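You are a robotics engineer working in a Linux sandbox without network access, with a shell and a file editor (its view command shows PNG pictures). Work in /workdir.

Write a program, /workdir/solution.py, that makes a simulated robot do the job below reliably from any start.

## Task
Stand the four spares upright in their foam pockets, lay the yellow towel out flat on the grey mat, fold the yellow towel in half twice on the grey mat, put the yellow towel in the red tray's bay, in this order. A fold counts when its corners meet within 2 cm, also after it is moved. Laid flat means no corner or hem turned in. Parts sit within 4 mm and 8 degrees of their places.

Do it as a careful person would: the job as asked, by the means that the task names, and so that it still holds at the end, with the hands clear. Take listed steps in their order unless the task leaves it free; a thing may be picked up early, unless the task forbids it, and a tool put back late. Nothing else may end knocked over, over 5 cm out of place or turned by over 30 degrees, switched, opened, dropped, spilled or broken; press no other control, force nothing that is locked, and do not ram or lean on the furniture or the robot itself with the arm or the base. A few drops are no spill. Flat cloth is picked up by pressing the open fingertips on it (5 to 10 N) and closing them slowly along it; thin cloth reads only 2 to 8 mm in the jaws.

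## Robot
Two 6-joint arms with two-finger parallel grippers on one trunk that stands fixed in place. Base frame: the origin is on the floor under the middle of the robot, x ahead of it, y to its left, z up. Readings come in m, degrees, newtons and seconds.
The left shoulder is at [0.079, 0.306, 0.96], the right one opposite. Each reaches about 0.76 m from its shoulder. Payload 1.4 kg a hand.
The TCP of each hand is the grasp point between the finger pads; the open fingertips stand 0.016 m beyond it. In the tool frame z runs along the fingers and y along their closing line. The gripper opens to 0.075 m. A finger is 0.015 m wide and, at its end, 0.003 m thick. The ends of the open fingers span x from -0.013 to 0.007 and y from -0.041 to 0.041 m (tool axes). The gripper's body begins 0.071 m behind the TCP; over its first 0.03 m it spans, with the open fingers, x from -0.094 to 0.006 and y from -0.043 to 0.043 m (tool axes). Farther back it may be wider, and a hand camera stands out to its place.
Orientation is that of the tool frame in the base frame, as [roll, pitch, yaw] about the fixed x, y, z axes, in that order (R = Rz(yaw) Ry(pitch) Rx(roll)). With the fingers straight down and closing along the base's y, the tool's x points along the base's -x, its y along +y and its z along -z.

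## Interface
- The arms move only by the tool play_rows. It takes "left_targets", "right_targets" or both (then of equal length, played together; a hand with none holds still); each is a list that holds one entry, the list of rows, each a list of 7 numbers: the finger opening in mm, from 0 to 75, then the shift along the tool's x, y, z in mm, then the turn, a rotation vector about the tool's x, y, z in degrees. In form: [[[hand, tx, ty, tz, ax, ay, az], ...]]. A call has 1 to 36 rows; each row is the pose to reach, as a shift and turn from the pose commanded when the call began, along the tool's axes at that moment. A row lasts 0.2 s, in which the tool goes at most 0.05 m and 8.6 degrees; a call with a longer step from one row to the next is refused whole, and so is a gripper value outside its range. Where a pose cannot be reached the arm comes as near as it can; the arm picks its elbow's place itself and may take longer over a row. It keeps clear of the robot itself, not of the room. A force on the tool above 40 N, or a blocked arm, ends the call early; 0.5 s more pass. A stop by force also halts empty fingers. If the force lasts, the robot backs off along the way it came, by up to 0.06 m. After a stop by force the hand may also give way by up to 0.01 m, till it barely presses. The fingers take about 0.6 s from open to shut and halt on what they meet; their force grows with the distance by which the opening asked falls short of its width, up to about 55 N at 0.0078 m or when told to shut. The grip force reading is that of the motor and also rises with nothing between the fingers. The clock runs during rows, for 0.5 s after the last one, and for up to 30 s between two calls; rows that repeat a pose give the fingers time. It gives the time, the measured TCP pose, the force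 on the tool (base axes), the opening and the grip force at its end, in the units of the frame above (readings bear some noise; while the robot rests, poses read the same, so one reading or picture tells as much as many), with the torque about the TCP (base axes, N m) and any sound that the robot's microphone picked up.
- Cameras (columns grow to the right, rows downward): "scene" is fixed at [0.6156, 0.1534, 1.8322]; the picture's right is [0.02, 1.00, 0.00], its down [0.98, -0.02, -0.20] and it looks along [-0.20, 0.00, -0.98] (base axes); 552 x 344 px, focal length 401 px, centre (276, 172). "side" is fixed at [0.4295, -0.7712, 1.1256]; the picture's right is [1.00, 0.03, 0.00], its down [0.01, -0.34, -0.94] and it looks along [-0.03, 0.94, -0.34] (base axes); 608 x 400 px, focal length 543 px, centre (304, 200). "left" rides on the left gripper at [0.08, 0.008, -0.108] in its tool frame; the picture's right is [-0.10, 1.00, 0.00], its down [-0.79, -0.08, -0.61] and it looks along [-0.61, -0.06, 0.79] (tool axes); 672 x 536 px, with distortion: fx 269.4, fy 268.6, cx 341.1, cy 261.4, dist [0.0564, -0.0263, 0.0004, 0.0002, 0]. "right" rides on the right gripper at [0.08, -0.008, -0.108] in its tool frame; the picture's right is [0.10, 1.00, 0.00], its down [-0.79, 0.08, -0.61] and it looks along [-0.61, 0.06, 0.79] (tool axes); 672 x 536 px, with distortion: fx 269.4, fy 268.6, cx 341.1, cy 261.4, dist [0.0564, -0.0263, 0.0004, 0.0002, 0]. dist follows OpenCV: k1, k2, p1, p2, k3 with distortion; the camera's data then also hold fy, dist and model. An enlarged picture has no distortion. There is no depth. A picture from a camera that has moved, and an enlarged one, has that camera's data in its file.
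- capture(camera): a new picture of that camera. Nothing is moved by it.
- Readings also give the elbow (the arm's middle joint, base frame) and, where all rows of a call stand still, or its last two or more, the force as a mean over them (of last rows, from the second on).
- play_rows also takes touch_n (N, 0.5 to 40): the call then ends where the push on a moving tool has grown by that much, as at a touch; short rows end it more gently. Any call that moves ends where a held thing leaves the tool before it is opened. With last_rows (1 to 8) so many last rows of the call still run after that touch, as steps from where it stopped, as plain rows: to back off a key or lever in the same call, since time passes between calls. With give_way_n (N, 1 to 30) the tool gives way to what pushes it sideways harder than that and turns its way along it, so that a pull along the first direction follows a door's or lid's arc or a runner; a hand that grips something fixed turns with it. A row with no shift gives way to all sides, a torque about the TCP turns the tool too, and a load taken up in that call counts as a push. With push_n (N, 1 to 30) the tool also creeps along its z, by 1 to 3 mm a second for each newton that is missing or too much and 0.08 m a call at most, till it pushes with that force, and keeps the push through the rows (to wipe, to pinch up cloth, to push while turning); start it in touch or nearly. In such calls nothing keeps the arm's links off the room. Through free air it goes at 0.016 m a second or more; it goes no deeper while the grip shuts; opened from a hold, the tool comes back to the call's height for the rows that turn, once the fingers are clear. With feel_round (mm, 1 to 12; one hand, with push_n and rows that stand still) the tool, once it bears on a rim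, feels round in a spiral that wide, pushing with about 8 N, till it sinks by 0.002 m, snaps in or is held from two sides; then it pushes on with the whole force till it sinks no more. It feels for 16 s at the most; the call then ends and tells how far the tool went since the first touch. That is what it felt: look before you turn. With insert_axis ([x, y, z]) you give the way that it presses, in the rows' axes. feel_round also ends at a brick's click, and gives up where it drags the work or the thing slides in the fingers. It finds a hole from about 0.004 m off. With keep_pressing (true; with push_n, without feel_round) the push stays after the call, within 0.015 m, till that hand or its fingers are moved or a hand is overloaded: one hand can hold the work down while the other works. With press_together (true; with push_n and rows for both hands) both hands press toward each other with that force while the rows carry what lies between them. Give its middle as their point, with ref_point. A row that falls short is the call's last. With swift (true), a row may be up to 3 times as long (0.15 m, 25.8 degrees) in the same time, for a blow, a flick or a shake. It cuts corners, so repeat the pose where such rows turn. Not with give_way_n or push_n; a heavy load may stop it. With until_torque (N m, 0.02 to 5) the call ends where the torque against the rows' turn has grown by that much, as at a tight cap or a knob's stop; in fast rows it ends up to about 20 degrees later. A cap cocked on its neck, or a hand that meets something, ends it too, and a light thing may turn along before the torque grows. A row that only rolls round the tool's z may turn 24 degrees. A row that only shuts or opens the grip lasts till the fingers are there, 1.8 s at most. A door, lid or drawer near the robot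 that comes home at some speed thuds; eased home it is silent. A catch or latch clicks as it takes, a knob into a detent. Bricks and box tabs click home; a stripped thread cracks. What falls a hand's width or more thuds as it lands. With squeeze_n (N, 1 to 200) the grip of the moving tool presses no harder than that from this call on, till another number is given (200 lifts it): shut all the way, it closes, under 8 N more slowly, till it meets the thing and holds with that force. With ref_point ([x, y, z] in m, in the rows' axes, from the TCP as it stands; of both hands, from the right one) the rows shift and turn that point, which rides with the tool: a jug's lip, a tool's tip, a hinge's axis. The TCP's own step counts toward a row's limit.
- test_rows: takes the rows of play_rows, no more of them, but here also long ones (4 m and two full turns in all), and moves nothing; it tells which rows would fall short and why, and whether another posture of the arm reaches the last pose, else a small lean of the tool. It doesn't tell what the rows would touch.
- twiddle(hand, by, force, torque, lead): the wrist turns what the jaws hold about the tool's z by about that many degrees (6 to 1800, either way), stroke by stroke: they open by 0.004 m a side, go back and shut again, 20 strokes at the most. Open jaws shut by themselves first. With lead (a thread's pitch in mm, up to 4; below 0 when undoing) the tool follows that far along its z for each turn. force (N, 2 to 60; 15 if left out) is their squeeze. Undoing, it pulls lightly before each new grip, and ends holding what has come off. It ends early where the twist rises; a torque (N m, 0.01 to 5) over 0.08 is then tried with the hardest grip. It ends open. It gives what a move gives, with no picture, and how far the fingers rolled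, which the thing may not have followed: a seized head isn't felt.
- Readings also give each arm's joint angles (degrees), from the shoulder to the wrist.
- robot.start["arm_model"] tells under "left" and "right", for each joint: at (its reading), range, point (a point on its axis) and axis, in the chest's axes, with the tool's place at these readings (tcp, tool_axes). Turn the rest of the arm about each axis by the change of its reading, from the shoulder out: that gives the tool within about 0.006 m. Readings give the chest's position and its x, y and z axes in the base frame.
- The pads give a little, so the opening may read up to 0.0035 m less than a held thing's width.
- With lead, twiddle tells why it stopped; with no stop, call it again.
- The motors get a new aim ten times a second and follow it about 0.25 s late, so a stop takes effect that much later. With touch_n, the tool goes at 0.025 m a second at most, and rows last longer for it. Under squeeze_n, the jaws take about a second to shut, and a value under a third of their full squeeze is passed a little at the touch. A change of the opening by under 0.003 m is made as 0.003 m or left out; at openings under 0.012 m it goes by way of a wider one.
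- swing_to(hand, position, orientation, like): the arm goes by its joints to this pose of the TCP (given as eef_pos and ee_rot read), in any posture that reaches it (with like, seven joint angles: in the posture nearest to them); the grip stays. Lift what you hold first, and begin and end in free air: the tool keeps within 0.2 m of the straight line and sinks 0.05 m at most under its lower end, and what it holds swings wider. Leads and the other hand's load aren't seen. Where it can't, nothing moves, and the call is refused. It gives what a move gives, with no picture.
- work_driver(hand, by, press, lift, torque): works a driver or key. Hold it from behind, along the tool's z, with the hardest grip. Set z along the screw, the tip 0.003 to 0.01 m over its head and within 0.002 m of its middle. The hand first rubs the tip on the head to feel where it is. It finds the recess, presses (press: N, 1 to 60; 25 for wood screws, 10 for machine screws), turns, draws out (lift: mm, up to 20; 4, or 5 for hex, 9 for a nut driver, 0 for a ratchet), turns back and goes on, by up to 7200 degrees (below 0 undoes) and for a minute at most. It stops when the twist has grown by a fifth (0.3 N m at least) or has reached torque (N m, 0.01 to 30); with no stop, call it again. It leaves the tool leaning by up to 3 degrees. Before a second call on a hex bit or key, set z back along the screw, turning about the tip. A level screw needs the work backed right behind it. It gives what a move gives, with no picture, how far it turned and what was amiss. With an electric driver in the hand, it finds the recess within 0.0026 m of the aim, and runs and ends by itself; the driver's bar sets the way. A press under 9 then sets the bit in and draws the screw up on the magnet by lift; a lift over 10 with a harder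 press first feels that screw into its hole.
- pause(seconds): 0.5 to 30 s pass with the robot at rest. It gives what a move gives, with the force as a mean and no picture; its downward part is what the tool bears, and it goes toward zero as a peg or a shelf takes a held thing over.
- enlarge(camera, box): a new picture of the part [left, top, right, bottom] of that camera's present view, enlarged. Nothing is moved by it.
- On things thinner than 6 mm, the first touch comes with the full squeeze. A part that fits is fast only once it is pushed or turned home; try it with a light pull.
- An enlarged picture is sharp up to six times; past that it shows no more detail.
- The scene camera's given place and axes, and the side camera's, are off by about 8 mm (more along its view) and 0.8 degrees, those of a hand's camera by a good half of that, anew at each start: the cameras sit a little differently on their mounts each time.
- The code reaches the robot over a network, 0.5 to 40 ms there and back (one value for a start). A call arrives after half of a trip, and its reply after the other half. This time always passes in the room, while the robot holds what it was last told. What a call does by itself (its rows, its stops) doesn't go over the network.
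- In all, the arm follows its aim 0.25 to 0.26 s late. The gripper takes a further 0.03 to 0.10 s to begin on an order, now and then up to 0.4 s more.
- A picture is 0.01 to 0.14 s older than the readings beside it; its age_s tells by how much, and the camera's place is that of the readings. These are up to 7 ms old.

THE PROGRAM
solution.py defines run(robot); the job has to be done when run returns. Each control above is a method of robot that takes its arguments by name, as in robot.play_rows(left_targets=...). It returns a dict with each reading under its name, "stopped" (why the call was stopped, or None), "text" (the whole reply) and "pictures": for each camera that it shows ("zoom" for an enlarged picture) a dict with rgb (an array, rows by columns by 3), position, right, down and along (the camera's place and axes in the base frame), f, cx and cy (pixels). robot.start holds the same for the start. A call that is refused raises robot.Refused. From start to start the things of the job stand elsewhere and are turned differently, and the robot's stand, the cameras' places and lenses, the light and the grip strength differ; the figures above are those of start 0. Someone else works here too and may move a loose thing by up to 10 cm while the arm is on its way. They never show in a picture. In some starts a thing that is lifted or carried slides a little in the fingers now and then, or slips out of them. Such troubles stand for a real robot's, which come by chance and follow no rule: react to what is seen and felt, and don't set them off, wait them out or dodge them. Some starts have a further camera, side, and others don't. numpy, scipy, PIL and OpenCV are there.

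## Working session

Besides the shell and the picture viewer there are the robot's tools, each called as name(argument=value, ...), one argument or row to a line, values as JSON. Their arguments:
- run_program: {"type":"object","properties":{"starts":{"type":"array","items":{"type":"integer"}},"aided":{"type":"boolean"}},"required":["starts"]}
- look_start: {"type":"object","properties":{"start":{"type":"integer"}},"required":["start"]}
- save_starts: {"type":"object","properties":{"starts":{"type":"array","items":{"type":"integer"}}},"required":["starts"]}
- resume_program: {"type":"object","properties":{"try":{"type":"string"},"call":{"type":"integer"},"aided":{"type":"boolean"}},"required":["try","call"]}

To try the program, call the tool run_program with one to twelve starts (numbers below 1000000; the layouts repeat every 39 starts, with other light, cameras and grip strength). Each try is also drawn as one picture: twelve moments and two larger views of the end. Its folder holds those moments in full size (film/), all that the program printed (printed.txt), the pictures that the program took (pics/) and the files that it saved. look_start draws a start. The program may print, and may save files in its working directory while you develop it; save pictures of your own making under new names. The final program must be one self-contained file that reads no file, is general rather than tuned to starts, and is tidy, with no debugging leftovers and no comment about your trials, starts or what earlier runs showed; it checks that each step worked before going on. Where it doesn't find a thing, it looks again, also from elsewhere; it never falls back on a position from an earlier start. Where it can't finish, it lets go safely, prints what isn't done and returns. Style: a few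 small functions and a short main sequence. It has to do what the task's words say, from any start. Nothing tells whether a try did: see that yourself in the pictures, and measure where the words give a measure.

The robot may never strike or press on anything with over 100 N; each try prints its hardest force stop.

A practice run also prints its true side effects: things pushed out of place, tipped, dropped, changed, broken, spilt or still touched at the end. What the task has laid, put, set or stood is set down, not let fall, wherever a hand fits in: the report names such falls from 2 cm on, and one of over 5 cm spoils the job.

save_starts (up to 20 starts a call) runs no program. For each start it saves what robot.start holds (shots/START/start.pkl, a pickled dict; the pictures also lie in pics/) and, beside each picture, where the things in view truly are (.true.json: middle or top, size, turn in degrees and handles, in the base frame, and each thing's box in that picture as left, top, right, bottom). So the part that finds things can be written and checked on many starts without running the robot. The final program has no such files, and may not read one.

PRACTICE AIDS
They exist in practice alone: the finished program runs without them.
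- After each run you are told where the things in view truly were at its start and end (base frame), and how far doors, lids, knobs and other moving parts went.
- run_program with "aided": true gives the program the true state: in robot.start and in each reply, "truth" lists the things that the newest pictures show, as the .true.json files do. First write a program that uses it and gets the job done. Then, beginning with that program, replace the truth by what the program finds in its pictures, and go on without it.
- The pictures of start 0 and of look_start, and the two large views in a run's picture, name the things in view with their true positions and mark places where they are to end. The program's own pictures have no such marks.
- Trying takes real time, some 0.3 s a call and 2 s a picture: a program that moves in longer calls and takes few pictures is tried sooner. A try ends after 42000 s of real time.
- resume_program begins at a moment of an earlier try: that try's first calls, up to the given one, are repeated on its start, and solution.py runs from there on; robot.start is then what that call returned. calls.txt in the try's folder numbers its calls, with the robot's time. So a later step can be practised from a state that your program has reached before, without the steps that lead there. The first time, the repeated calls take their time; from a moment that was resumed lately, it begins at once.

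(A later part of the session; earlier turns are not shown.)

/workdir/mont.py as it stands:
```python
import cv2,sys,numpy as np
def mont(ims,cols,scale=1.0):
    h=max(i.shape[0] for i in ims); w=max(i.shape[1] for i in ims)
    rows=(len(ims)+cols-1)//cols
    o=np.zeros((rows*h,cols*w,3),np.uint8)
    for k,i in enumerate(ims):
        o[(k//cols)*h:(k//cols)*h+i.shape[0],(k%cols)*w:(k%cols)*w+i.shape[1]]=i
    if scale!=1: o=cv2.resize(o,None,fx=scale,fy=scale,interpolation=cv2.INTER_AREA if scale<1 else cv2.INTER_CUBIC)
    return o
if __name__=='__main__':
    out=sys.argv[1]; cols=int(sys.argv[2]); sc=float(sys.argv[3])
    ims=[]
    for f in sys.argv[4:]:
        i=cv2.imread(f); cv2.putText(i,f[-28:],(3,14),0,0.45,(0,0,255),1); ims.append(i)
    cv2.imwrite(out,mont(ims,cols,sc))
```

```bash
cd /workdir; cat src/g_spare_moves.py dev/aid.py dev/head.py dev/lib.py dev/t27.py
```

```text
# ---------------------------------------------------------------- moving the spares

def locate(rig, spare, wide):
    """Finds a spare in its pocket or elsewhere, from a wide scene view and close ones; tells whether it did."""
    board, others = rig.bench.board, [s.pose[0] for s in rig.spares if s is not spare and s.pose]
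    for near in spare.sightings(wide, rig.terrain, others):
        off_board = near - board.point(np.clip(board.local(near)[0], -0.1, 0.1), 0)
        if spare.find(rig.overview(near, 0.07), rig.terrain, near, unit(Z + unit(at_height(off_board, 0)))):
            return True
    return False


def locate_from_hands(rig, spare):
    """Looks for a spare with the hands' cameras, from a few places above the bench."""
    others = [s.pose[0] for s in rig.spares if s.pose]
    for hand, ahead, aside in (("left", 0.3, 0.1), ("left", 0.3, -0.15), ("right", 0.3, 0.15), ("right", 0.3, -0.1)):
        rig.park([OTHER[hand]])
        rig.travel({hand: (at_height(rig.arm[hand].base + [ahead, aside, 0], 1.0), hand_down(Y))})
        view = rig.look(hand)
        for near in spare.sightings(view, rig.terrain, others):
            if spare.find(view, rig.terrain, near, Z):
                return


def survey(rig):
    """Maps the bench and finds the spares; returns those that are not in their pockets."""
    rig.park()
    bench, wide = rig.bench, rig.overview(rig.bench.mat.centre, 0.4)
    bench.follow(wide)
    close, foam = rig.overview(bench.foam.centre, 0.13), (bench.foam.centre, bench.foam.axes)
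    rig.terrain = Terrain(bench, rig.spares)
    for spare in rig.spares:
        seat, spare.pose = spare.seat(foam), None
        if spare.likeness(close, seat) > 0.2:
            spare.find(close, rig.terrain, seat[0], Z)
    (centre, R), share = fit_foam(close, rig.spares, foam, spread(0.003, 0.003, 1e-4, 1e-4, 1e-4, 0.01))
    note("survey foam", ((centre - foam[0]) * 1000).round(1), round(share, 2))  #dbg
    if share > 0.25:
        bench.foam = Rect(centre, bearing(R[:, 0]), FOAM_SIZE)
    rig.terrain = Terrain(bench, rig.spares)
    rig.terrain.heap_up(wide, YELLOW, 0.075)
    rig.terrain.heap_up(wide, NAVY, 0.14)
    for spare in rig.spares:
        if not spare.pose and not locate(rig, spare, wide):
            locate_from_hands(rig, spare)
    tell(rig, "survey")  #dbg
    return [spare for spare in rig.spares if not spare.is_seated(bench.foam)]


def close_look(rig, hand, centre, radius=0.055):
    return rig.enlarge(hand, rig.look(hand), centre, radius)


def way_up(pose, height):
    """The pose of a hand that is drawn back by this much, upward between the planes of its fingers."""
    closing = pose[1][:, 1]
    return pose[0] + height * unit(Z - closing[2] * closing), pose[1]


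def approach(rig, spare):
    """Brings a hand above the spare and looks at it until the plan holds; returns the move."""
    move = plan_move(rig, spare)
    for _ in range(4):
        hand, aimed = move.hand, compose(spare.pose, move.grasp)
        rig.park([OTHER[hand]])
        rig.arm[hand].opening = move.opening
        rig.travel({hand: way_up(aimed, 0.05)})
        if not spare.find(close_look(rig, hand, spare.pose[0]), rig.terrain, spare.pose[0], spare.pose[1][:, 2]):
            break
        tell(rig, "approach", spare)  #dbg
        move = plan_move(rig, spare, near=hand)
        goal = compose(spare.pose, move.grasp)
        if move.hand == hand and norm(goal[0] - aimed[0]) < 0.015 and norm(goal[1] - aimed[1]) < 0.6:
            return move
    raise Trouble(f"the {spare.name} is not where it was seen")


def holds_spare(arm):
    return arm.opening == 0 and arm.width > 0.02


def look_at_hold(move, radius=0.055):
    """Measures how the spare sits in the fingers, where it may have slid or swung; returns the view."""
    arm, spare = move.arm, move.spare
    if not holds_spare(arm):
        raise Trouble(f"the {spare.name} is not in the fingers")
    view = close_look(move.rig, move.hand, compose(arm.pose, inverse(move.grasp))[0], radius)
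    expected, pad, best = compose(arm.pose, inverse(move.grasp)), placed(arm.pose, -0.008 * Z), (0.0, None)
    for swing, slide in [(0, 0)] + [(a, b) for a in (0, 0.3, -0.3, 0.7, -0.7) for b in (0.0, 0.007)][1:]:
        pose, score = spare.fit(view, shifted(expected, np.r_[-slide * Z, swing * arm.pose[1][:, 1]], pad), [0.06] * 3)
        best = max(best, (score, pose), key=lambda pair: pair[0])
        if score > 1.5:
            break
    spare.pose = best[1] if best[0] > 0.9 else expected
    move.grasp, move.width = compose(inverse(spare.pose), arm.pose), arm.width
    note("   hold", round(best[0], 2), (arm.pose[1].T @ (spare.pose[0] - expected[0]) * 1000).round(1), np.degrees(arm.pose[1].T @ angle_of(spare.pose[1] @ expected[1].T)).round(1), arm.width); tell(move.rig, "hold", spare)  #dbg
    return view


def pick_up(move):
    rig, hand, goal = move.rig, move.hand, compose(move.spare.pose, move.grasp)
    rig.move({hand: [way_up(goal, 0.025), goal]}, step=0.015, opening=move.opening)
    rig.settle({hand: goal}, 0.002, 1)
    if norm(move.arm.pose[0] - goal[0]) > 0.007:
        raise Trouble(f"the fingers did not get round the {move.spare.name}")
    rig.grip([hand], 0.0, squeeze_n=move.spare.squeeze)
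    move.grasp = compose(inverse(move.spare.pose), move.arm.pose)
    move.grasp[0][:] -= move.grasp[1][:, 1] * (move.grasp[1][:, 1] @ move.grasp[0])
    if LOOKS: look_at_hold(move)  #dbg
    rig.lift([hand], 0.022, step=0.012)
    look_at_hold(move)


def bring(move):
    """Carries the spare to above a target that suits the way it is held."""
    if not move.choose([(0, move.grasp, move.width, move.opening)]):
        raise Trouble(f"there is no place for the {move.spare.name} as it is held")
    move.rig.move({move.hand: move.route()}, step=0.042)


def release(move, play):
    """Opens the fingers, draws them up, and looks how the spare has come to rest."""
    rig, hand, spare = move.rig, move.hand, move.spare
    spare.pose = compose(move.arm.pose, inverse(move.grasp))
    rig.grip([hand], min(0.075, move.arm.width + play))
    rig.withdraw(hand, 0.05)
    spare.find(close_look(rig, hand, spare.pose[0]), rig.terrain, spare.pose[0], spare.pose[1][:, 2])
    tell(rig, "released", spare)  #dbg


def set_down(move):
    bring(move)
    look_at_hold(move)
    goal = compose(move.target, move.grasp)
    move.rig.move({move.hand: [raised(goal, 0.008), raised(goal, -0.002)]}, step=0.008)
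    move.rig.settle({move.hand: raised(goal, -0.002)}, 0.004, 1)
    release(move, 0.014)


def insert(move):
    """Lines the spare up with its pocket by sight, lowers it, and feels it in if it rests on the rim."""
    rig, hand, arm, spare = move.rig, move.hand, move.arm, move.spare
    bring(move)
    foam, depth = (rig.bench.foam.centre, rig.bench.foam.axes), FOAM_TOP - POCKET_FLOOR
    spin = foam[1].T @ move.target[1]
    for height in (0.012, 0.004, 0.003, None):
        view = look_at_hold(move, 0.075)
        seen, share = fit_foam(view, rig.spares, foam, spread(0.002, 0.002, 0.001, 0.003, 0.003, 0.005))
        centre, R = spare.seat(seen)
        goal = compose((centre, R @ spin), move.grasp)
        off = placed(spare.pose, -spare.size[2] / 2 * Z) - at_height(centre, FOAM_TOP)
        note("   line", round(share, 2), "foam", ((seen[0] - foam[0]) * 1000).round(1), "off", (off * 1000).round(1), "rot", np.degrees(angle_of(spare.pose[1] @ (R @ spin).T)).round(1))  #dbg
        if height is None or height < 0.004 and norm(off[:2]) < 0.0007:
            break
        rig.move({hand: raised(goal, depth + height)}, step=0.008)
    rig.move({hand: raised(goal, -0.002)}, step=0.003)
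    note("INSERT direct", spare.name, ((arm.pose[0] - goal[0]) * 1000).round(1), (off * 1000).round(1))  #dbg
    if arm.pose[0][2] > goal[0][2] + depth / 2:
        if LOOKS: look_at_hold(move, 0.075)  #dbg
        rig.feel_in(hand)
        note("INSERT felt", spare.name, ((arm.pose[0] - goal[0]) * 1000).round(1), rig.last["text"].replace("\n", " | ")[:600])  #dbg
    if LOOKS: look_at_hold(move, 0.075)  #dbg
    release(move, 0.009)


def seat_spare(rig, spare):
    """Moves the spare, from one hand to the other and upright as needed, until it stands in its pocket."""
    for _ in range(5):
        move = approach(rig, spare)
        try:
            pick_up(move)
            (insert if move.aim == "pocket" else set_down)(move)
        except Trouble:
            abandon(move)
            raise
        if not spare.pose or spare.is_seated(rig.bench.foam):
            return


def abandon(move):
    """Sets a spare that is still held down on what lies under it, and takes the hand away."""
    rig, arm = move.rig, move.arm
    if holds_spare(arm):
        points = placed(compose(arm.pose, inverse(move.grasp)), move.spare.hull)
        rig.lift([move.hand], -move.ground.gaps(points).min(), step=0.008)
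    rig.grip([move.hand], min(0.075, max(arm.width + 0.01, move.width)))
    rig.withdraw(move.hand, 0.05)


def stand_spares(rig):
    """Stands every spare in its pocket; tells whether they all are."""
    failures = {spare: 0 for spare in rig.spares}
    for _ in range(20):
        loose = survey(rig)
        if not loose:
            return True
        spare = min(loose, key=lambda s: (s.pose is None, failures[s]))
        failures[spare] += 1
        try:
            if spare.pose:
                seat_spare(rig, spare)
        except Trouble as trouble:
            print("Trying again:", trouble)
            note("TROUBLE", rig.t, trouble)  #dbg
        if rig.t > LIMIT: break  #dbg
    return not survey(rig)
LOOKS=True
def which(robot):
    import glob,json
    f=robot.start['pictures']['scene']['position']
    for d in glob.glob('/workdir/shots/*/pics/000_scene.json'):
        if np.allclose(json.load(open(d))['position'],f,atol=1e-4): return int(d.split('/')[3])
def to_bench(rig,P):
    M=np.array(rig.truth['grey mat']['top']); return rig.bench.mat.centre+(np.array(P)-M)@rig.bench.mat.axes.T
def report(rig,o):
    b=o.box(); s=f"box {(b.size*1000).round()} at {((b.centre-rig.bench.mat.centre)[:2]*1000).round()} yaw {np.degrees(b.yaw):.1f} area {o.area/np.prod(TOWEL_SIZE):.3f}"
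    t=getattr(rig,'truth',{}).get('yellow towel')
    if t:
        C=to_bench(rig,t['own_corners']); s+=f" TRUE {np.round((C-rig.bench.mat.centre)*1000).astype(int).tolist()} open {t['lies_open']} d01,12,23,30,02,13={[round(1000*norm((C[i]-C[j])[:2])) for i,j in ((0,1),(1,2),(2,3),(3,0),(0,2),(1,3))]}"
    note('TOWEL',rig.kept,rig.t,s)
def rel(rig,p): return np.round((p-rig.bench.mat.centre)*1000).astype(int).tolist()
def glance(rig,tag):
    rig.call('enlarge',camera='scene',box=[0,0,*rig.scene['rgb'].shape[1::-1]])
    t=getattr(rig,'truth',{}).get('yellow towel')
    if t: note('GLANCE',tag,rig.t,rel(rig,to_bench(rig,t['own_corners'])),{h:(rel(rig,a.pose[0]),a.width) for h,a in rig.arm.items() if a.opening==0})
def true_part(rig,name):
    t=rig.truth[name]; return to_bench(rig,t['centre']),t
LIMIT=600; FEEL=[10,3]
TN={'crimp box':'crimp box','flux jar':'flux jar','solder reel':'small solder reel','capacitor':'white run capacitor'}
def tell(rig,tag,spare=None):
    for s in [spare] if spare else rig.spares:
        t=getattr(rig,'truth',{}).get(TN[s.name]); line=f"{tag} {s.name} t={rig.t} "
        if s.pose: line+=f"at {s.pose[0].round(3)} tilt {np.degrees(tilt(s.pose[1][:,2])):.1f} seat {((s.pose[0]-s.seat((rig.bench.foam.centre,rig.bench.foam.axes))[0])*1000).round(1)} {s.is_seated(rig.bench.foam)}"
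        else: line+='NOT FOUND'
        if t and 'grey mat' in rig.truth:
            c=to_bench(rig,t['centre']); line+=f" | true tilt {t['tilt']} foot {t['foot_top_z'][0]}"
            line+=f" err {((s.pose[0]+s.pose[1][:,2]*(.003 if s.name=='capacitor' else 0)-c)*1000).round(1)}" if s.pose else f" at {c}"
        note('SPARE',line)
import glob, traceback
for _f in sorted(glob.glob('/workdir/src/[a-z]_*.py'))+['/workdir/dev/aid.py']: exec(compile(open(_f).read(),_f,'exec'))
import sys,glob,json,re,pickle; sys.path[:0]=['/workdir/dev','/workdir']
for _f in sorted(glob.glob('/workdir/src/[a-z]_*.py')): exec(compile(open(_f).read(),_f,'exec'))
from mont import mont
from vis0 import load,truth
np.set_printoptions(precision=4,suppress=True,linewidth=200)
def note(*a): pass
PAL={GREY:(128,128,128),DARK:(30,30,30),WHITE:(255,255,255),WOOD:(130,180,220),RED:(0,0,255),PALE:(150,200,120),YELLOW:(0,220,255),GREEN:(0,160,0),BLUE:(255,60,0),NAVY:(120,40,0),AMBER:(0,130,255)}
def paint(v):
    im=np.zeros(v.rgb.shape,np.uint8)
    for k,c in PAL.items(): im[v.classes==k]=c
    return im
def bgr(v): return v.rgb[...,::-1].astype(np.uint8).copy()
def dots(im,uv,c=(255,0,255),r=1,s=1):
    for u in np.asarray(uv).reshape(-1,2): cv2.circle(im,(int(((u[0]+.5)*s-.5)*16),int(((u[1]+.5)*s-.5)*16)),int(16*r),c,-1,cv2.LINE_AA,4)
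    return im
class Obj: pass
def old_grey(f,B):
    d=f.rsplit('/',1)[0]; tag=f.split('_')[-1][:-4]
    if tag=='near': tag=glob.glob(f"{d}/v{int(f.split('/v')[-1][:3])-1:03d}_*")[0].split('_')[-1][:-4]
    k=pickle.load(open(sorted(glob.glob(f'{d}/v*_{tag}.pkl'))[0],'rb')); return View(k['picture'],k['pose']).find_grey(B.mat.centre,0.42)
def kept(f):
    k=pickle.load(open(f,'rb')); B=Bench.__new__(Bench); B.eye=k['bench']['eye']
    for n in ('mat','tray','board'): setattr(B,n,Rect(*k['bench'][n]))
    B.foam=Rect(*k['bench']['foam']) if 'foam' in k['bench'] else Rect(at_height(B.tray.point(FOAM_SHIFT,0),FOAM_TOP),B.tray.yaw,FOAM_SIZE)
    v=View(k['picture'],k['pose']); v.classify(k['grey'] if 'grey' in k else old_grey(f,B))
    return k,B,v
def gain(im): return np.clip(im*min(3,230/np.percentile(im,99)),0,255).astype(np.uint8)
def own_corners(k,B):
    M=np.array(k['truth']['grey mat']['top']); return B.mat.centre+(np.array(k['truth']['yellow towel']['own_corners'])-M)@B.mat.axes.T
exec(open('/workdir/dev/lib.py').read())
S=make_spares()
def line_views(run):
    out=[]
    for d in sorted(glob.glob(f'runs/{run}_start*')):
        last=None
        for l in open(d+'/log.txt'):
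            if l.startswith('   view') and 'near' in l: last=int(l.split()[1])
            if l.startswith('   line'): out.append((f'{d}/v{last:03d}_near.pkl',float(l.split()[1])))
    return out
def seg(a,b,inner,outer,n=24):
    P=np.linspace(a,b,n+2)[1:-1]; return np.c_[P,np.tile([*(np.subtract(b,a)/n),inner,outer],(n,1))]
def model_edges(g,eye,which=False):
    a,b,w,hr,ow,dr,hb=np.array([-0.040,0.0445,0.11,0.010,0.005,0,-0.016])+g
    rows=[]
    for s in S:
        r=section(s.size+POCKET_PLAY+dr)+s.pocket*Y; rows.append(edge_rows(r,np.roll(r,-1,0),[DULL]*32,[DULL]*32))
    C=np.array([[a,-w,0],[b,-w,0],[b,w,0],[a,w,0]])
    for i in range(4):
        p,q=C[i],C[(i+1)%4]; facing=(eye-p)@np.cross(q-p,Z)>0; z=(hb if i==1 else hr)*facing
        rows.append(seg(p+z*Z,q+z*Z,DULL,RED))
    C=np.array([[a-ow,-w-ow,hr],[0.1,-w-ow,hr],[0.1,w+ow,hr],[a-ow,w+ow,hr]])
    for i in (0,2,3):
        p,q=C[i],C[(i+1)%4]; facing=(eye-p)@np.cross(q-p,Z)>0; z=-0.03*facing
        rows.append(seg(p+z*Z,q+z*Z,RED,DULL|WOOD))
    return np.vstack(rows)
if __name__=='__main__':
  G=[];W=[]
  for f,share in line_views('015'):
    if share<0.45: continue
    k,B,v=kept(f); foam=(at_height(B.foam.centre,0.755),B.foam.axes); eye=placed(inverse(foam),v.pose[0])
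    for s in S:
        p=k['spares'][s.name]
        if p: cv2.fillConvexPoly(v.classes,cv2.convexHull(np.int32(v.project(placed(p,1.04*s.hull)))),UNSEEN)
    m=lambda x:(v.pose,moved_edges(model_edges(x[6:],eye),shifted(foam,x[:6],foam[0])))
    x,C,ok=fit_edges(v,m,spread([.003]*3,[.006]*3,[.002]*7),(12,8,5,3,2,2)); G.append(x); W.append(1/np.diag(C))
  G=np.array(G); W=np.array(W); print(len(G)); print('median',np.median(G,0)*1000); print('wmean ',(G*W).sum(0)/W.sum(0)*1000); print('mad   ',np.median(np.abs(G-np.median(G,0)),0)*1000); print('sd    ',np.median(W,0)**-.5*1000)
```

```bash
cd /workdir; cat src/h_outline.py src/i_cloth.py src/j_towel.py
```

```text
# ---------------------------------------------------------------- the towel's outline

TOWEL_SIZE = (0.275, 0.37)
LAYER = 0.003


class Corner:
    """A point of the outline, the two edges that leave it, and how far it is from a crisp right angle."""

    def __init__(self, point, edges, flaw):
        self.point, self.edges, self.flaw = point, edges, flaw
        self.inward = unit(edges[0] + edges[1])


class Outline:
    """The outline of the towel in a view, as points every 2 mm, anticlockwise."""

    def __init__(self, view, height=TABLE + LAYER):
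        mask = cv2.morphologyEx((view.classes == YELLOW).astype(np.uint8), cv2.MORPH_OPEN, np.ones((3, 3)))
        mask = cv2.resize(cv2.GaussianBlur(mask * 255, (0, 0), 0.7), None, fx=3, fy=3)
        contours = cv2.findContours((mask > 128).astype(np.uint8), cv2.RETR_EXTERNAL, cv2.CHAIN_APPROX_NONE)[0]
        if not contours:
            raise Trouble("the towel is not in view")
        pixels = (max(contours, key=cv2.contourArea)[:, 0] - 1) / 3
        ring = ndimage.gaussian_filter1d(view.on_level(pixels, height), 2, axis=0, mode="wrap")
        area = np.cross(ring, np.roll(ring, -1, 0))[:, 2].sum() / 2
        ring, self.area = ring[::int(np.sign(area))], abs(area)
        way = np.r_[0, np.cumsum(np.linalg.norm(np.diff(ring, axis=0), axis=1))]
        self.points = np.transpose([np.interp(np.arange(0, way[-1], 0.002), way, c) for c in ring.T])
        self.view, self.centre = view, self.points.mean(0)

    def corners(self):
        """The outline's jutting points, the crispest first."""
        def edge(sign):
            near, middle, far = (np.roll(self.points, -sign * k, 0) for k in (3, 11, 20))
            along = (far - near) / np.linalg.norm(far - near, axis=1, keepdims=True).clip(1e-6)
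            return along, sum(np.abs(np.cross(along, p - near)[:, 2]) for p in (middle, self.points))

        (ahead, bend_ahead), (behind, bend_behind) = edge(1), edge(-1)
        angle = np.arctan2(np.cross(ahead, behind)[:, 2], (ahead * behind).sum(1)) % (2 * np.pi)
        flaw = np.abs(angle - np.pi / 2) / 0.3 + (bend_ahead + bend_behind) / 0.006
        best = (flaw == ndimage.minimum_filter1d(flaw, 21, mode="wrap")) & (angle < 2.6)
        found = [Corner(self.points[i], (ahead[i], behind[i]), flaw[i]) for i in np.flatnonzero(best)]
        return sorted(found, key=lambda corner: corner.flaw)

    def tip(self, outward):
        return self.points[(self.points @ outward).argmax()]

    def nearest(self, point):
        return self.points[np.linalg.norm(self.points - point, axis=1).argmin()]

    def box(self):
        """The smallest rectangle round the outline, with its first axis nearest to x."""
        centre, size, degrees = cv2.minAreaRect(self.points[:, :2].astype(np.float32) * 1000)
        quarters = round(degrees / 90)
        size = np.roll(size, quarters) / 1000
        return Rect([*np.divide(centre, 1000), self.centre[2]], np.radians(degrees - 90 * quarters), size)

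    def exposure(self, corner, edge):
        """How much of the hem that leaves a corner along this edge can be followed in the picture, from 0 to 1."""
        along, aside = np.arange(0.02, 0.2, 0.002), np.arange(-22, 23) * 0.001
        grid = corner.point + along[:, None, None] * edge + aside[None, :, None] * np.cross(Z, edge)
        tone = self.view.sample(self.view.tone, self.view.project(grid))
        shade = ndimage.gaussian_filter(tone[..., 2] + 0.3 * tone[..., 1], (2.5, 0.5))
        line, step = np.abs(shade - ndimage.median_filter(shade, (1, 13))), np.abs(np.gradient(shade, axis=1))
        total = -300 * np.abs(aside)
        for i, evidence in enumerate(np.minimum(np.maximum(line, 2 * step) / 0.07, 1)):
            total = evidence + (np.maximum(total, ndimage.maximum_filter1d(total, 3) - 0.3) if i % 2 else total)
        return total.max() / len(along)


# ---------------------------------------------------------------- taking cloth

INSET = 0.014  # how far from a corner its hem is pinched


class Pinch:
    """A way to take a hem: one finger on the mat outside it, the other pressing on the cloth, tab beyond it.

    The hand's camera is to point to the side of camera if it can. In a steady pinch the hand follows the
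    closing, so that the pressing finger keeps its place and shifts no layer of the cloth."""

    def __init__(self, rig, hand, hem, inward, camera=None, layers=1, tab=0.024, steady=False, cost=0.0):
        arm, gap = rig.arm[hand], 0.011
        self.hand, self.tab, self.steady, self.opening, self.cost = hand, tab, steady, tab + gap, np.inf
        self.hem, self.inward = at_height(hem, TABLE), unit(at_height(inward, 0))
        self.hem[2] = floor = float(heights(rig.bench, self.hem + 0.01 * self.inward))
        camera = arm.base - self.hem if camera is None else camera
        ways = []
        for closing in (self.inward, -self.inward):
            for pitch in np.radians([0, 8, -8, 16, -16, 24, -24, 32, -32, 40]):
                for lean in np.radians([0, 6, 12]):
                    wrong_side = hand_down(closing)[:, 0] @ camera < 0
                    ways.append((cost + abs(pitch) + 3 * lean + wrong_side, closing, pitch, lean))
        for price, closing, pitch, lean in sorted(ways, key=lambda way: way[0]):
            lean += np.arctan2(layers * LAYER, tab)
            R = turn(np.cross(self.inward, Z) * lean) @ hand_down(closing, pitch)
            height = floor + np.sin(lean) * self.opening / 2 + abs(np.sin(pitch)) * 0.008
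            pose = at_height(self.hem + self.inward * (tab - gap) / 2, height), R
            if headroom(rig.bench, pose, self.opening, rig.things) > 0.002 and arm.reaches(pose):
                self.cost, self.pose, self.closing = price, pose, closing
                break


def hem_pinch(rig, hand, corner, edge, **options):
    """The pinch of one of a corner's edges, close to the corner."""
    inward = corner.inward - edge * (corner.inward @ edge)
    return Pinch(rig, hand, corner.point + INSET * edge, inward, **options)


def corner_pinch(rig, hand, corner):
    """The easiest way for this hand to take the corner."""
    ways = [Pinch(rig, hand, corner.point, corner.inward, tab=0.03)]
    if ways[0].cost > 0.3:
        ways += [hem_pinch(rig, hand, corner, edge, cost=0.15) for edge in corner.edges]
    return min(ways, key=lambda pinch: pinch.cost)


def holds_cloth(arm):
    return arm.opening == 0 and arm.width > 0.0009


def check_hold(rig, hands):
    if not all(holds_cloth(rig.arm[hand]) for hand in hands):
        raise Trouble("the towel is not in the fingers")


def close_on_cloth(rig, pinches, force=7.0):
    """Presses the open fingers down and closes them slowly."""
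    steps = int((max(pinch.opening for pinch in pinches) - 0.014) / 0.004) + 1
    press = np.r_[0.5, 0.85, np.linspace(0.9, 1.1, steps + 4)][:, None] * -force * Z
    paths, openings = {}, {}
    for pinch in pinches:
        arm, (p, R) = rig.arm[pinch.hand], pinch.pose
        low = at_height(p, min(p[2], arm.pose[0][2]) - 0.0015)
        widths = np.r_[[pinch.opening] * 2, np.linspace(pinch.opening, 0.014, steps + 1), 0, 0, 0]
        follow = pinch.steady * (pinch.opening - np.maximum(widths, 0.006)) / 2
        paths[pinch.hand] = [arm.true.solve((low + s * pinch.inward, R), arm.q, arm.true.range) for s in follow]
        openings[pinch.hand] = widths
    rig.play(paths, openings, {hand: press for hand in paths})
    rig.grip(list(paths), 0.0)


def take(rig, *pinches):
    """Carries out pinches and lifts the cloth a little."""
    if any(pinch.cost == np.inf for pinch in pinches):
        raise Trouble("the towel's hem cannot be reached")
    hands = [pinch.hand for pinch in pinches]

    def above(height):
        return {pinch.hand: (pinch.pose[0] + height * Z, pinch.pose[1]) for pinch in pinches}

    for pinch in pinches:
        rig.arm[pinch.hand].opening = pinch.opening
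        note("pinch", pinch.hand, pinch.hem, pinch.inward, round(pinch.cost, 2), pinch.steady, pinch.tab)  #dbg
    rig.travel(above(0.06))
    for hand in hands:
        rig.look(hand)
    rig.move(above(0.02), step=0.025)
    rig.settle(above(0.02), 0.003, 1)
    if any(norm(rig.arm[hand].pose[0] - goal[0]) > 0.012 for hand, goal in above(0.02).items()):
        raise Trouble("the hand did not get to the towel's hem")
    rig.move(above(0.0), step=0.007)
    if LOOKS and pinches[0].steady: [rig.look(hand) for hand in hands]  #dbg
    close_on_cloth(rig, pinches)
    if LOOKS and pinches[0].steady: [rig.look(hand) for hand in hands]; glance(rig, "closed")  #dbg
    rig.move({p.hand: (rig.arm[p.hand].pose[0] + 0.03 * Z + 0.018 * p.inward, p.pose[1]) for p in pinches}, 0.015)
    if not all(holds_cloth(rig.arm[hand]) for hand in hands):
        rig.move(above(0.012), step=0.015)
        let_go(rig, {pinch.hand: -pinch.inward for pinch in pinches})
        raise Trouble("the pinch missed the towel")


def carry(rig, ways, step=0.03):
    rig.move(ways, step)
    check_hold(rig, ways)


def let_go(rig, outward):
    """Opens the hands a little and takes them up and outward, so that the ends that they held lie down."""
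    rig.grip(list(outward), max(rig.arm[hand].width for hand in outward) + 0.013)
    ways = {}
    for hand, direction in outward.items():
        p, R = rig.arm[hand].pose[0], rig.arm[hand].aim[1]
        ways[hand] = [(p + out * direction + up * Z, R) for out, up in ((0.008, 0.014), (0.02, 0.035), (0.02, 0.06))]
    rig.move(ways, step=0.015)


def put_down(rig):
    """Lowers whatever part of the towel is still held onto the middle of the mat, and lets go."""
    holding = [hand for hand in HANDS if holds_cloth(rig.arm[hand])]
    for hand in holding[:1]:
        rig.grip([OTHER[hand]], 0.03)
        rig.park([OTHER[hand]])
        (p, R), goal = rig.arm[hand].pose, work_centre(rig) + 0.08 * SIDE[hand] * Y
        rig.move({hand: [(at_height(p, max(p[2], TABLE + 0.25)), R), (work_centre(rig) + 0.25 * Z, R),
                         (goal + 0.025 * Z, R)]})
        let_go(rig, {hand: SIDE[hand] * Y})


def work_centre(rig):
    """Where the towel is to lie: on the mat, between the tray and the board, as near the robot as there is room."""
    bench = rig.bench
    near = max(0.30, bench.mat.corners()[:, 0].min() + 0.02)
    y = (bench.tray.corners()[:, 1].max() + bench.board.corners()[:, 1].min()) / 2
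    return np.array([near + TOWEL_SIZE[0] / 2, y, TABLE])


def see_towel(rig, free=HANDS):
    """Parks the free hands and finds the towel's outline, first in a wide view and then in a close one."""
    rig.park(free)
    centre = Outline(rig.overview(work_centre(rig), 0.5)).box().centre
    outline = Outline(rig.overview(centre, 0.26))
    report(rig, outline)  #dbg
    return outline


# ---------------------------------------------------------------- spreading the towel

DIAGONAL = norm(TOWEL_SIZE)


def take_any_corner(rig, outline, tried):
    """Takes the crispest corner that a hand can reach and that has not been tried; returns the hand."""
    for corner in outline.corners()[:8]:
        if all(norm(corner.point - point) > 0.02 for point in tried):
            pinches = [corner_pinch(rig, hand, corner) for hand in HANDS]
            pinch = min(pinches, key=lambda way: way.cost + 0.5 * (way.hand == "left"))
            if pinch.cost < np.inf:
                tried.append(corner.point)
                take(rig, pinch)
                tried.clear()
                return pinch.hand
    tried.clear()
    raise Trouble("no corner of the towel can be reached")


def take_second_corner(rig, holder, choose):
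    """While one hand holds the towel, the other takes the corner that choose finds; tells whether it did."""
    for _ in range(3):
        corner = choose(see_towel(rig, [OTHER[holder]]))
        pinch = corner and corner_pinch(rig, OTHER[holder], corner)
        if not pinch or pinch.cost == np.inf:
            break
        try:
            take(rig, pinch)
            return True
        except Trouble as trouble:
            note("TROUBLE", trouble)  #dbg
            check_hold(rig, [holder])
    note("TROUBLE no second corner")  #dbg
    return False


def take_lowest_corner(rig, holder):
    """Hangs the towel from one hand, trails its lowest corner on the mat, and takes that with the other."""
    arm, way = rig.arm[holder], unit([0.22, 0.26 * SIDE[holder], 0])
    start = work_centre(rig) - 0.09 * X - 0.14 * SIDE[holder] * Y
    start[1] += SIDE[holder] * max(0.0, norm((start - arm.base)[:2]) - 0.62) * 1.2
    R = hand_down(way * SIDE[holder])
    rise = [(at_height(arm.pose[0], max(arm.pose[0][2], TABLE + 0.12)), arm.aim[1]),
            (at_height(work_centre(rig), TABLE + 0.3), R), (start + (DIAGONAL + 0.015) * Z, R)]
    trail = [(start + a * way + (DIAGONAL - b) * Z, R) for a, b in ((0.08, 0.04), (0.2, 0.13), (0.36, 0.31))]
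    rig.park([OTHER[holder]])
    carry(rig, {holder: rise}, step=0.04)
    carry(rig, {holder: trail})
    return take_second_corner(rig, holder, lambda outline: min(
        outline.corners(), key=lambda corner: corner.point @ way + 0.015 * min(corner.flaw, 4)))


def long_hem(outline, end):
    """The corner whose long hem runs to this end of the towel's diagonal, with that hem's exposure."""
    found = [(0.0, None)]
    for corner in outline.corners():
        line = at_height(end - corner.point, 0)
        edge = max(corner.edges, key=lambda e: e @ line)
        if corner.flaw < 3 and 0.28 < norm(line) < 0.41 and edge @ unit(line) > 0.9 and line[0] > 0.08:
            found.append((outline.exposure(corner, edge), corner))
    note("hems", end, [(round(s, 2), c.point[:2].round(3).tolist()) for s, c in found[1:]])  #dbg
    return max(found, key=lambda pair: pair[0])


def take_upper_flap(rig, line):
    """Lays down the towel that hangs by its diagonal, and changes one grip for the corner of the upper flap.

    Returns the hand that kept its grip, and whether the other has the corner."""
    line.lay(0.2, 0.055, lean=0.35)
    outline = see_towel(rig, [])
    holder = max(HANDS, key=lambda hand: long_hem(outline, rig.arm[hand].pose[0])[0])
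    rig.grip([OTHER[holder]], 0.03)
    return holder, take_second_corner(rig, holder, lambda seen: long_hem(seen, rig.arm[holder].pose[0])[1])


def take_long_side(rig, outline):
    """Takes both ends of a long side if the towel lies nearly open; tells whether it did."""
    corners, pairs = outline.corners() if outline.area > 0.65 * np.prod(TOWEL_SIZE) else [], []
    for a in corners:
        for b in corners:
            line = a.point - b.point
            if line[1] > 0.15 and -0.07 < norm(line) - TOWEL_SIZE[1] < 0.02:
                along = {"left": max(a.edges, key=lambda e: -e @ line), "right": max(b.edges, key=lambda e: e @ line)}
                if min(-along["left"] @ unit(line), along["right"] @ unit(line)) > 0.88:
                    pinches = [hem_pinch(rig, hand, corner, along[hand], camera=-along[hand])
                               for hand, corner in zip(HANDS, (a, b))]
                    pairs.append((a.flaw + b.flaw + 3 * sum(pinch.cost for pinch in pinches), pinches))
    cost, pinches = min(pairs, key=lambda pair: pair[0], default=(np.inf, None))
    if cost < 12:
        take(rig, *pinches)
    return cost < 12


class Line:
    """The towel hanging from both hands, pulled taut between them."""

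    def __init__(self, rig):
        self.rig, self.centre = rig, work_centre(rig) - TOWEL_SIZE[0] / 2 * X
        line = rig.arm["left"].pose[0] - rig.arm["right"].pose[0]
        square = turn(Z * (np.pi / 2 - bearing(line)))
        self.turns = {hand: hand_down(square @ rig.arm[hand].aim[1][:, 1]) for hand in HANDS}
        self.span, top = max(0.2, norm(line) - 0.02), TOWEL_SIZE[0] + 0.02
        rising = {hand: (at_height(arm.pose[0], max(arm.pose[0][2], TABLE + 0.12)), arm.aim[1])
                  for hand, arm in rig.arm.items()}
        carry(rig, {hand: [rising[hand], self.pose(hand, -0.02, top)] for hand in HANDS})
        while self.span < DIAGONAL and self.gap() > self.span - 0.011:
            self.span += 0.022
            carry(rig, {hand: self.pose(hand, -0.02, top) for hand in HANDS})
        note("stretch", round(self.span, 3), round(self.gap(), 3))  #dbg
        self.span = self.gap() - 0.003

    def gap(self):
        return norm(self.rig.arm["left"].pose[0] - self.rig.arm["right"].pose[0])

    def pose(self, hand, ahead, height, lean=0.0):
        place = self.centre + [ahead, SIDE[hand] * self.span / 2, height]
        return place, turn(-SIDE[hand] * lean * X) @ self.turns[hand]

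    def lay(self, depth, end_height, lean=0.0):
        """Draws the hands away from the robot and down, so that cloth of this depth settles behind them."""
        way = [(-0.05, depth + 0.02), (0.01, depth - 0.015), (0.55 * depth, 0.48 * depth),
               (depth - 0.02, 0.022 + end_height, lean), (depth, end_height, lean)]
        carry(self.rig, {hand: [self.pose(hand, *point) for point in way] for hand in HANDS})


def find_long_side(rig, holder):
    """From a hold anywhere on the towel, works on until the hands hold a long side; returns its line."""
    for _ in range(6):
        if not take_lowest_corner(rig, holder):
            continue
        line = Line(rig)
        if line.span > 0.39:
            holder, taken = take_upper_flap(rig, line)
            if not taken:
                continue
            line = Line(rig)
        if 0.315 < line.span < 0.385:
            return line
        rig.grip([holder], 0.03)
        holder = OTHER[holder]
    raise Trouble("no long side of the towel was found")


def spread_towel(rig, outline, tried):
    """Hangs the towel up by a long side and lays it out on the mat."""
    line = Line(rig) if take_long_side(rig, outline) else find_long_side(rig, take_any_corner(rig, outline, tried))
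    line.lay(TOWEL_SIZE[0] - 0.02, 0.008)
    let_go(rig, {hand: X for hand in HANDS})


def lies_flat(rig, outline):
    """Whether the towel shows as its full rectangle, with four crisp corners, on the mat and square to the robot."""
    box, corners = outline.box(), outline.corners()[:4]
    missing = max(min(norm(corner.point - point) for corner in corners) for point in box.corners())
    note("flat?", box.size, round(np.degrees(box.yaw), 1), round(outline.area / np.prod(TOWEL_SIZE), 3), round(missing, 4), [round(c.flaw, 1) for c in corners], rig.bench.mat.outside(outline.points).max().round(4), box.centre - work_centre(rig))  #dbg
    return (outline.area > 0.985 * np.prod(TOWEL_SIZE) and missing < 0.017 and corners[-1].flaw < 1.7
            and abs(box.yaw) < 0.14 and np.abs(box.size - TOWEL_SIZE - 0.006).max() < 0.014
            and rig.bench.mat.outside(outline.points).max() < 0.003)


# ---------------------------------------------------------------- folding and stowing

def fold_over(rig, outline, across, sides, inset, layers, tab, flop):
    """Takes a hem near the corner on each hand's side, and lays these corners on the ones across from them."""
    pinches, corners = [], {}
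    for hand, side in sides.items():
        start, end = corners[hand] = outline.tip(side - across), outline.tip(side + across)
        pinches.append(Pinch(rig, hand, outline.nearest(start - inset * side), end - start, layers=layers, tab=tab,
                             camera=side if len(sides) == 2 else None, steady=True))
    take(rig, *pinches)
    lifted, ways, ends = Outline(rig.overview(work_centre(rig), 0.24)), {}, {}
    glance(rig, "lifted")  #dbg
    for pinch in pinches:
        side, (start, end) = sides[pinch.hand], corners[pinch.hand]
        if norm(lifted.tip(side + across) - end) < 0.025:
            end = lifted.tip(side + across)
        a, R = pinch.hem + tab * pinch.inward, hand_down(pinch.closing)
        b = a + end - start - (2 * (a - start) @ pinch.inward + flop) * pinch.inward + 0.002 * (len(sides) - 1) * side
        arc = ((0.2, 0.26), (0.5, 0.43), (0.78, 0.27), (0.95, 0.14))
        ways[pinch.hand] = [(a + (b - a) * along + norm(b - a) * up * Z, R) for along, up in arc]
        ends[pinch.hand] = b + (0.005 + 2 * layers * LAYER) * Z, R
        note("FOLD", pinch.hand, "start", rel(rig, start), "end", rel(rig, corners[pinch.hand][1]), rel(rig, end), "a", rel(rig, a), "b", rel(rig, b), "w", rig.arm[pinch.hand].width)  #dbg
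    carry(rig, ways, step=0.025)
    for hand in ends:
        rig.look(hand)
    carry(rig, ends, step=0.01)
    rig.settle(ends, 0.004, 1)
    if LOOKS: [rig.look(hand) for hand in ends]; glance(rig, "placed")  #dbg
    let_go(rig, {pinch.hand: pinch.inward for pinch in pinches})


def fold_away(rig, outline):
    """Folds the near long side onto the far one."""
    ahead, left, _ = outline.box().axes.T
    fold_over(rig, outline, ahead, {"left": left, "right": -left}, INSET, 1, P["tab1"], 0.005)


def fold_across(rig, outline):
    """Folds the left end of the strip onto the right one."""
    ahead, left, _ = outline.box().axes.T
    fold_over(rig, outline, -left, {"left": ahead}, P["inset2"], 2, P["tab2"], 0.004)


def stow(rig, outline):
    """Takes the folded towel by its near edge and lays it in the bay."""
    box, bay = outline.box(), rig.bench.bay
    pinch = Pinch(rig, "right", box.point(-box.size[0] / 2, 0), box.axes[:, 0], -Y, 4, P["tab3"], steady=True)
    take(rig, pinch)
    R, depth = hand_down(turn(Z * (bay.yaw - box.yaw)) @ pinch.closing), box.size[0] - pinch.tab
    high, near = depth + 0.055, pinch.tab - box.size[0] / 2
    carry(rig, {"right": [(pinch.hem + [0.075, 0, 0.08], R), (pinch.hem + [0.11, 0, high], R),
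                          (bay.point(near + depth - 0.01, 0, high), R)]}, step=0.025)
    if LOOKS: rig.look("right"); glance(rig, "hanging")  #dbg
    way = ((depth - 0.02, depth + 0.01), (0.55 * depth, 0.75 * depth), (0.015, 0.04), (0, 0.02))
    carry(rig, {"right": [(bay.point(near + a, 0, up), R) for a, up in way]}, step=0.02)
    if LOOKS: rig.look("right"); glance(rig, "placed")  #dbg
    let_go(rig, {"right": -bay.axes[:, 0]})
```

```bash
cd /workdir; cat dev/t16.py dev/t21.py dev/t28.py dev/show.py dev/ctx.sh dev/lg.sh dev/fl.sh dev/fake.py dev/t5.py; ls start0/pics
```

```text
exec(open('/workdir/dev/lib.py').read())
TN={'crimp box':'crimp box','flux jar':'flux jar','solder reel':'small solder reel','capacitor':'white run capacitor'}
NEAR={'solder reel':14,'flux jar':18,'crimp box':22,'capacitor':24}; IDX={'solder reel':9,'flux jar':10,'crimp box':11,'capacitor':12}
ims=[]; NOTES=[]
def note(*a): NOTES.append(a[-1])
def draw(v,s,pose,half=0.045,size=300):
    u=v.project(pose[0]); sc=size/2/(half*v.focal[0]/norm(v.pose[0]-pose[0])); M=np.float32([[sc,0,size/2-sc*u[0]],[0,sc,size/2-sc*u[1]]])
    im=cv2.warpAffine(gain(bgr(v)),M,(size,size),flags=cv2.INTER_CUBIC); e=moved_edges(s.edges(placed(inverse(pose),v.pose[0])),pose)
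    dots(im,v.project(placed(pose,s.hull[-1:]))@M[:,:2].T+M[:,2],(0,0,255),3)
    return dots(im,v.project(e[:,:3])@M[:,:2].T+M[:,2],(255,0,255),1)
if __name__=='__main__':
  for k in map(int,sys.argv[1:]):
    G=lambda n:kept(glob.glob(f'runs/013_start{k}/v{n:03d}_*.pkl')[0])
    K,B,v=G(7); S=make_spares(); ground=Terrain(B,S); others=[]; M=np.array(K['truth']['grey mat']['top'])
    for s in S:
        t=K['truth'][TN[s.name]]; c=B.mat.centre+(np.array(t['centre'])-M)@B.mat.axes.T
        t0=time.time(); seeds=list(s.sightings(v,ground,others)); d=[round(norm(p-c)*1000) for p in seeds]
        near=seeds[int(np.argmin(d))]; top=Z+unit(at_height(near-B.board.point(np.clip(B.board.local(near)[0],-.095,.095),0),0))
        ok=s.find(G(IDX[s.name])[2],ground,near,top)
        if not ok: print(k,s.name,'NOT FOUND',NOTES[-1]); continue
        others.append(s.pose[0]); mid=lambda p:p[0]+p[1][:,2]*(0.003 if s.name=='capacitor' else 0)
        line=f"{k} {s.name[:6]:6s} T{t['tilt']:2d} {d} scene {((mid(s.pose)-c)*1000).round(1)} {np.degrees(tilt(s.pose[1][:,2])):.0f} {max(b for a,b in NOTES[-1])}"
        K2,B2,w=G(NEAR[s.name]); t0=time.time(); ok=s.find(w,ground,s.pose[0],s.pose[1][:,2]); dt=time.time()-t0
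        if not ok: print(line,'NEAR NOT FOUND',NOTES[-1]); continue
        print(line,f"| near {((mid(s.pose)-c)*1000).round(1)} {np.degrees(tilt(s.pose[1][:,2])):.1f} {dt:.2f}s",str(sorted(NOTES[-1],key=lambda a:-a[1])[:4]).replace(' ',''))
        ims.append(draw(w,s,s.pose,size=200))
  cv2.imwrite('v/a.png',mont(ims,8))
exec(open('/workdir/dev/fake.py').read())
def note(*a):
    if a[0]=='plan': LAST[0]=' '.join(str(x) for x in a[2:])
LAST=['']
def setup(k,rng=None):
    rig=fake_rig(k); B=rig.bench; rig.terrain=Terrain(B,rig.spares); pic=rig.robot.start['pictures']['scene']; b=Bench(pic)
    v=View(pic,(b.eye[0]+B.mat.centre-b.mat.centre,b.eye[1])).classify(b.grey); rig.terrain.heap_up(v,YELLOW,.075); rig.terrain.heap_up(v,NAVY,.14)
    for s in rig.spares:
        t=rig.T.get(TN[s.name])
        if not t: continue
        c=np.array(t['centre']); away=unit(at_height(c-B.board.point(np.clip(B.board.local(c)[0],-.1,.1),0),0))
        R=turn(np.cross(Z,away)*np.radians(t['tilt']))@turn(Z*np.radians(t['yaw']+90)); s.pose=(c-R[:,2]*(.003 if s.name=='capacitor' else 0),R)
    return rig
def chain(rig,s):
    out=[]
    for i in range(4):
        t0=time.time()
        try: m=plan_move(rig,s)
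        except Trouble as e: out.append(f'FAIL {time.time()-t0:.1f}s'); return out
        a=m.arm; p=raised(compose(s.pose,m.grasp),.022); a.q=a.true.solve(p); a.pose=a.true.pose(a.q)[0]; r=m.route()
        miss=max(norm(a.nearest(g)[0]-g[0]) for g in r); top=max(g[0][2] for g in r)-compose(m.target,m.grasp)[0][2]
        out.append(f'{LAST[0]} {time.time()-t0:.1f}s up {top:.3f} miss {miss:.3f}'); s.pose=m.target
        if m.aim=='pocket': break
    return out
if __name__=='__main__':
  for k in map(int,sys.argv[1:]):
    rig=setup(k); print('==',k,rig.bench.mat.centre[:2])
    for s in rig.spares:
        if s.pose: h=f"{s.name[:5]} {s.pose[0][:2].round(2)} T{np.degrees(tilt(s.pose[1][:,2])):.0f}"; print(h,'\n      '.join(chain(rig,s)))
exec(open('/workdir/dev/lib.py').read())
ims=[]
for f in ('015_start1/v007_zoom','015_start22/v140_near','015_start2/v149_zoom'):
    k,B,v=kept(f'runs/{f}.pkl'); ims+=[cv2.resize(gain(bgr(v)),None,fx=1.3,fy=1.3),cv2.resize(paint(v),None,fx=1.3,fy=1.3,interpolation=0)]
cv2.imwrite('v/a.png',mont(ims,2))
import sys,pickle,glob,cv2,numpy as np
sys.path[:0]=['/workdir']
from mont import mont
def show(d,ids,cols=4,size=400,out='v/a.png',gain=True):
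    ims=[]
    for f in sorted(glob.glob(d+'/v*.pkl')):
        n=int(f.split('/v')[-1][:3]); tag=f.split('_')[-1][:-4]
        if n in ids or tag in ids:
            k=pickle.load(open(f,'rb')); im=k['picture']['rgb'][...,::-1].copy()
            if gain: im=np.clip(im*min(3,230/np.percentile(im,99)),0,255).astype(np.uint8)
            im=cv2.resize(im,None,fx=size/im.shape[1],fy=size/im.shape[1],interpolation=cv2.INTER_AREA)
            cv2.putText(im,f"{d.split('start')[-1]}:{n} {tag} t={k['t']}",(3,14),0,0.45,(0,0,255),1); ims.append(im)
    return ims
if __name__=='__main__':
    cols=int(sys.argv[1]); size=int(sys.argv[2]); ims=[]
    for spec in sys.argv[3:]:
        d,ids=spec.split(':'); ids=[int(i) if i.isdigit() else i for i in ids.split(',')]
        ims+=show('runs/'+d,ids,size=size)
    cv2.imwrite('v/a.png',mont(ims,cols))
# usage: ctx.sh run pattern before after
sed -E 's/np.float64//g; s/, /,/g; s/ +/ /g; s/ dq=.*//' runs/$1/log.txt | grep -v -E "^ (look)" | grep -E -B$3 -A$4 "$2" | cut -c1-175
for d in "$@"; do echo "== $d"; grep -E "^(TOWEL|STOP|SHORT|TROUBLE|END|flat|stretch|STOWED)" runs/$d/log.txt | awk '/^TOWEL/{o=$0; sub(/.*open /,"",o); split(o,a," "); s=s" |"$2"@"int($3)":"a[1]; next} /^stretch/{s=s" span"$3; next} /^flat/{next} {s=s" <"substr($0,1,60)">"} END{print s}'; done
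for d in "$@"; do echo "== $d"; awk '/^PARAMS/{p=1; print prev; print} /^TOWEL/{prev=$0} /^STOWED/{p=0} p&&/^(TOWEL|FOLD|GLANCE|TROUBLE)/{print}' runs/$d/log.txt | sed -E 's/np.float64//g; s/d01,12,23,30,02,13=/d=/; s/ at \[[^]]*\]//; s/ area [0-9.]+//; s/ open [0-9.]+//; s/, /,/g; s/ +/ /g' | cut -c1-190; done
exec(open('/workdir/dev/lib.py').read())
exec(open('/workdir/dev/aid.py').read()); LOOKS=False
VERB=[0]
def note(*a):
    if VERB[0] or not str(a[0]).startswith('   '): print(*a)
class Fake:
    def __init__(s,k):
        s.start=pickle.load(open(f'/workdir/shots/{k}/start.pkl','rb')); s.t=0; s.w={h:0.075 for h in HANDS}; s.rig=None; s.maxspan=1; s.pos={}
    def play_rows(s,**kw):
        r={'stopped':None}; n=0
        for h in HANDS:
            a=s.rig.arm[h]
            if h not in s.pos: s.pos[h]=[a.command,a.q.copy()]
            if h+'_targets' in kw:
                rows=np.array(kw[h+'_targets'][0]); n=len(rows); assert n<=36
                d=np.diff(np.vstack([np.zeros(7),rows]),axis=0); assert np.linalg.norm(d[:,1:4],axis=1).max()<50.01 and np.linalg.norm(d[:,4:],axis=1).max()<8.7*1.6,'step'
                (p,R),q=s.pos[h]; tcp=p-FINGERTIP*R[:,2]; row=rows[-1]; R2=R@turn(np.radians(row[4:])); pose=(tcp+R@row[1:4]/1000+FINGERTIP*R2[:,2],R2)
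                qq=q
                for row in rows:
                    R3=R@turn(np.radians(row[4:])); qc=a.stated.solve((tcp+R@row[1:4]/1000+FINGERTIP*R3[:,2],R3),qq,a.stated.range); qq=qc
                    q=np.clip(q,qc-a.sag-SLACK+BACKLASH,qc-a.sag+SLACK-BACKLASH)
                s.pos[h]=[pose,q]; s.w[h]=max(row[0]/1000,0.003)
            q=s.pos[h][1]; p,R=a.stated.pose(q)[0]; ang=np.zeros(7); ang[JOINTS]=np.degrees(q)
            r.update({h+'_eef_pos':p-FINGERTIP*R[:,2],h+'_ee_rot':Rotation.from_matrix(R).as_euler('xyz',degrees=True),h+'_joint angles':ang,h+'_grip_width':s.w[h],h+'_gripper_force':50,h+'_force':[0,0,0]})
        s.t+=0.2*n+0.5; r['t']=round(s.t,1); return r
def true_bench(k):
    T=truth(k); B=Bench.__new__(Bench); B.eye=None
    B.mat=Rect(T['grey mat']['top'],0,MAT_SIZE); B.tray=Rect(at_height(T['red call-out tray']['centre'],TRAY_RIM),0,TRAY_SIZE); B.board=Rect(at_height(T['narrow spares board']['centre'],BOARD_TOP),np.radians(T['narrow spares board']['yaw']+90),BOARD_SIZE)
    B.foam=Rect(at_height(B.tray.point(FOAM_SHIFT,0),FOAM_TOP),0,FOAM_SIZE)
    return B,T
def fake_rig(k):
    f=Fake(k); rig=Rig(f); f.rig=rig; rig.bench,rig.T=true_bench(k); rig.look=lambda h:None; rig.overview=lambda *a:None; rig.kept=0; rig.t=0
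    move=rig.move
    def mv(ways,*a,**kw):
        r=move(ways,*a,**kw)
        for h,w in ways.items():
            for g in (w if isinstance(w,list) else [w]):
                p,R=rig.arm[h].nearest(g)
                if norm(p-g[0])>0.003: print('  UNREACHED',h,g[0],round(norm(p-g[0]),3))
        return r
    rig.move=mv
    return rig
exec(open('/workdir/dev/fake.py').read())
RealOutline=Outline; SH=[None]
def Outline(view,height=0):
    P=SH[0]; P=np.array(P() if callable(P) else P); P=np.c_[P[:,:2],np.full(len(P),TABLE+LAYER)]; o=RealOutline.__new__(RealOutline); ring=np.vstack([P,P[:1]])
    a=np.cross(P,np.roll(P,-1,0))[:,2].sum()/2; ring=ring[::int(np.sign(a))]; o.area=abs(a)
    way=np.r_[0,np.cumsum(np.linalg.norm(np.diff(ring,axis=0),axis=1))]; o.points=np.transpose([np.interp(np.arange(0,way[-1],0.002),way,c) for c in ring.T]); o.centre=o.points.mean(0); o.exposure=lambda c,e:np.random.rand(); return o
P=dict(tab1=0.016,inset2=0.05,tab2=0.022,tab3=0.03)
def glance(*a): pass
spans=[]
def kite():
    h=[h for h in HANDS if holds_cloth(rig.arm[h])][0]; sg=SIDE[h]; tip=rig.arm[h].pose[0][:2]-0.3*unit([0.22,0.26*sg])
    return tip+np.array([(0,0),(0,.1),(.1,.2),(.15,.15),(.1,0)])*[1,sg]
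gap0=Line.gap
def gap(s):
    if not hasattr(s,'lim'): s.lim=spans.pop(0)
    return min(gap0(s),s.lim)
Line.gap=gap
tu=take_upper_flap
def take_upper_flap(rig,line):
    SH[0]=w+np.array([(.06,-.22),(.06,.22),(-.15,.07),(-.1,.0),(-.15,-.07)]); return tu(rig,line)
tl=take_lowest_corner
def take_lowest_corner(rig,h):
    SH[0]=kite; return tl(rig,h)
for k in map(int,sys.argv[1:]):
    rig=fake_rig(k); M=rig.bench.mat.centre[:2]; W=work_centre(rig); w=W[:2]; print('=====',k,M,W)
    spans[:]=[0.23,0.46,0.35,0.35]
    try:
        for shape,f in ((M+np.array([(-.028,-.164),(-.02,-.09),(0.02,0),(0,.08),(-.1,.07),(-.12,0),(-.1,-.15)]),lambda r,o:spread_towel(r,o,[])),(Rect(W,0.2,(.275,.37)).corners(),lambda r,o:spread_towel(r,o,[])),(Rect(W,0.02,(.28,.378)).corners(),fold_away),(Rect(W+(.07,0,0),0.02,(.14,.378)).corners(),fold_across),(Rect(W+(.07,-.09,0),0.02,(.14,.19)).corners(),stow)):
            SH[0]=shape; f(rig,see_towel(rig))
    except Trouble as e: print('END',e)
    print('time',rig.t)
000_left.json
000_left.png
000_right.json
000_right.png
000_scene.json
000_scene.png
000_side.json
000_side.png
```

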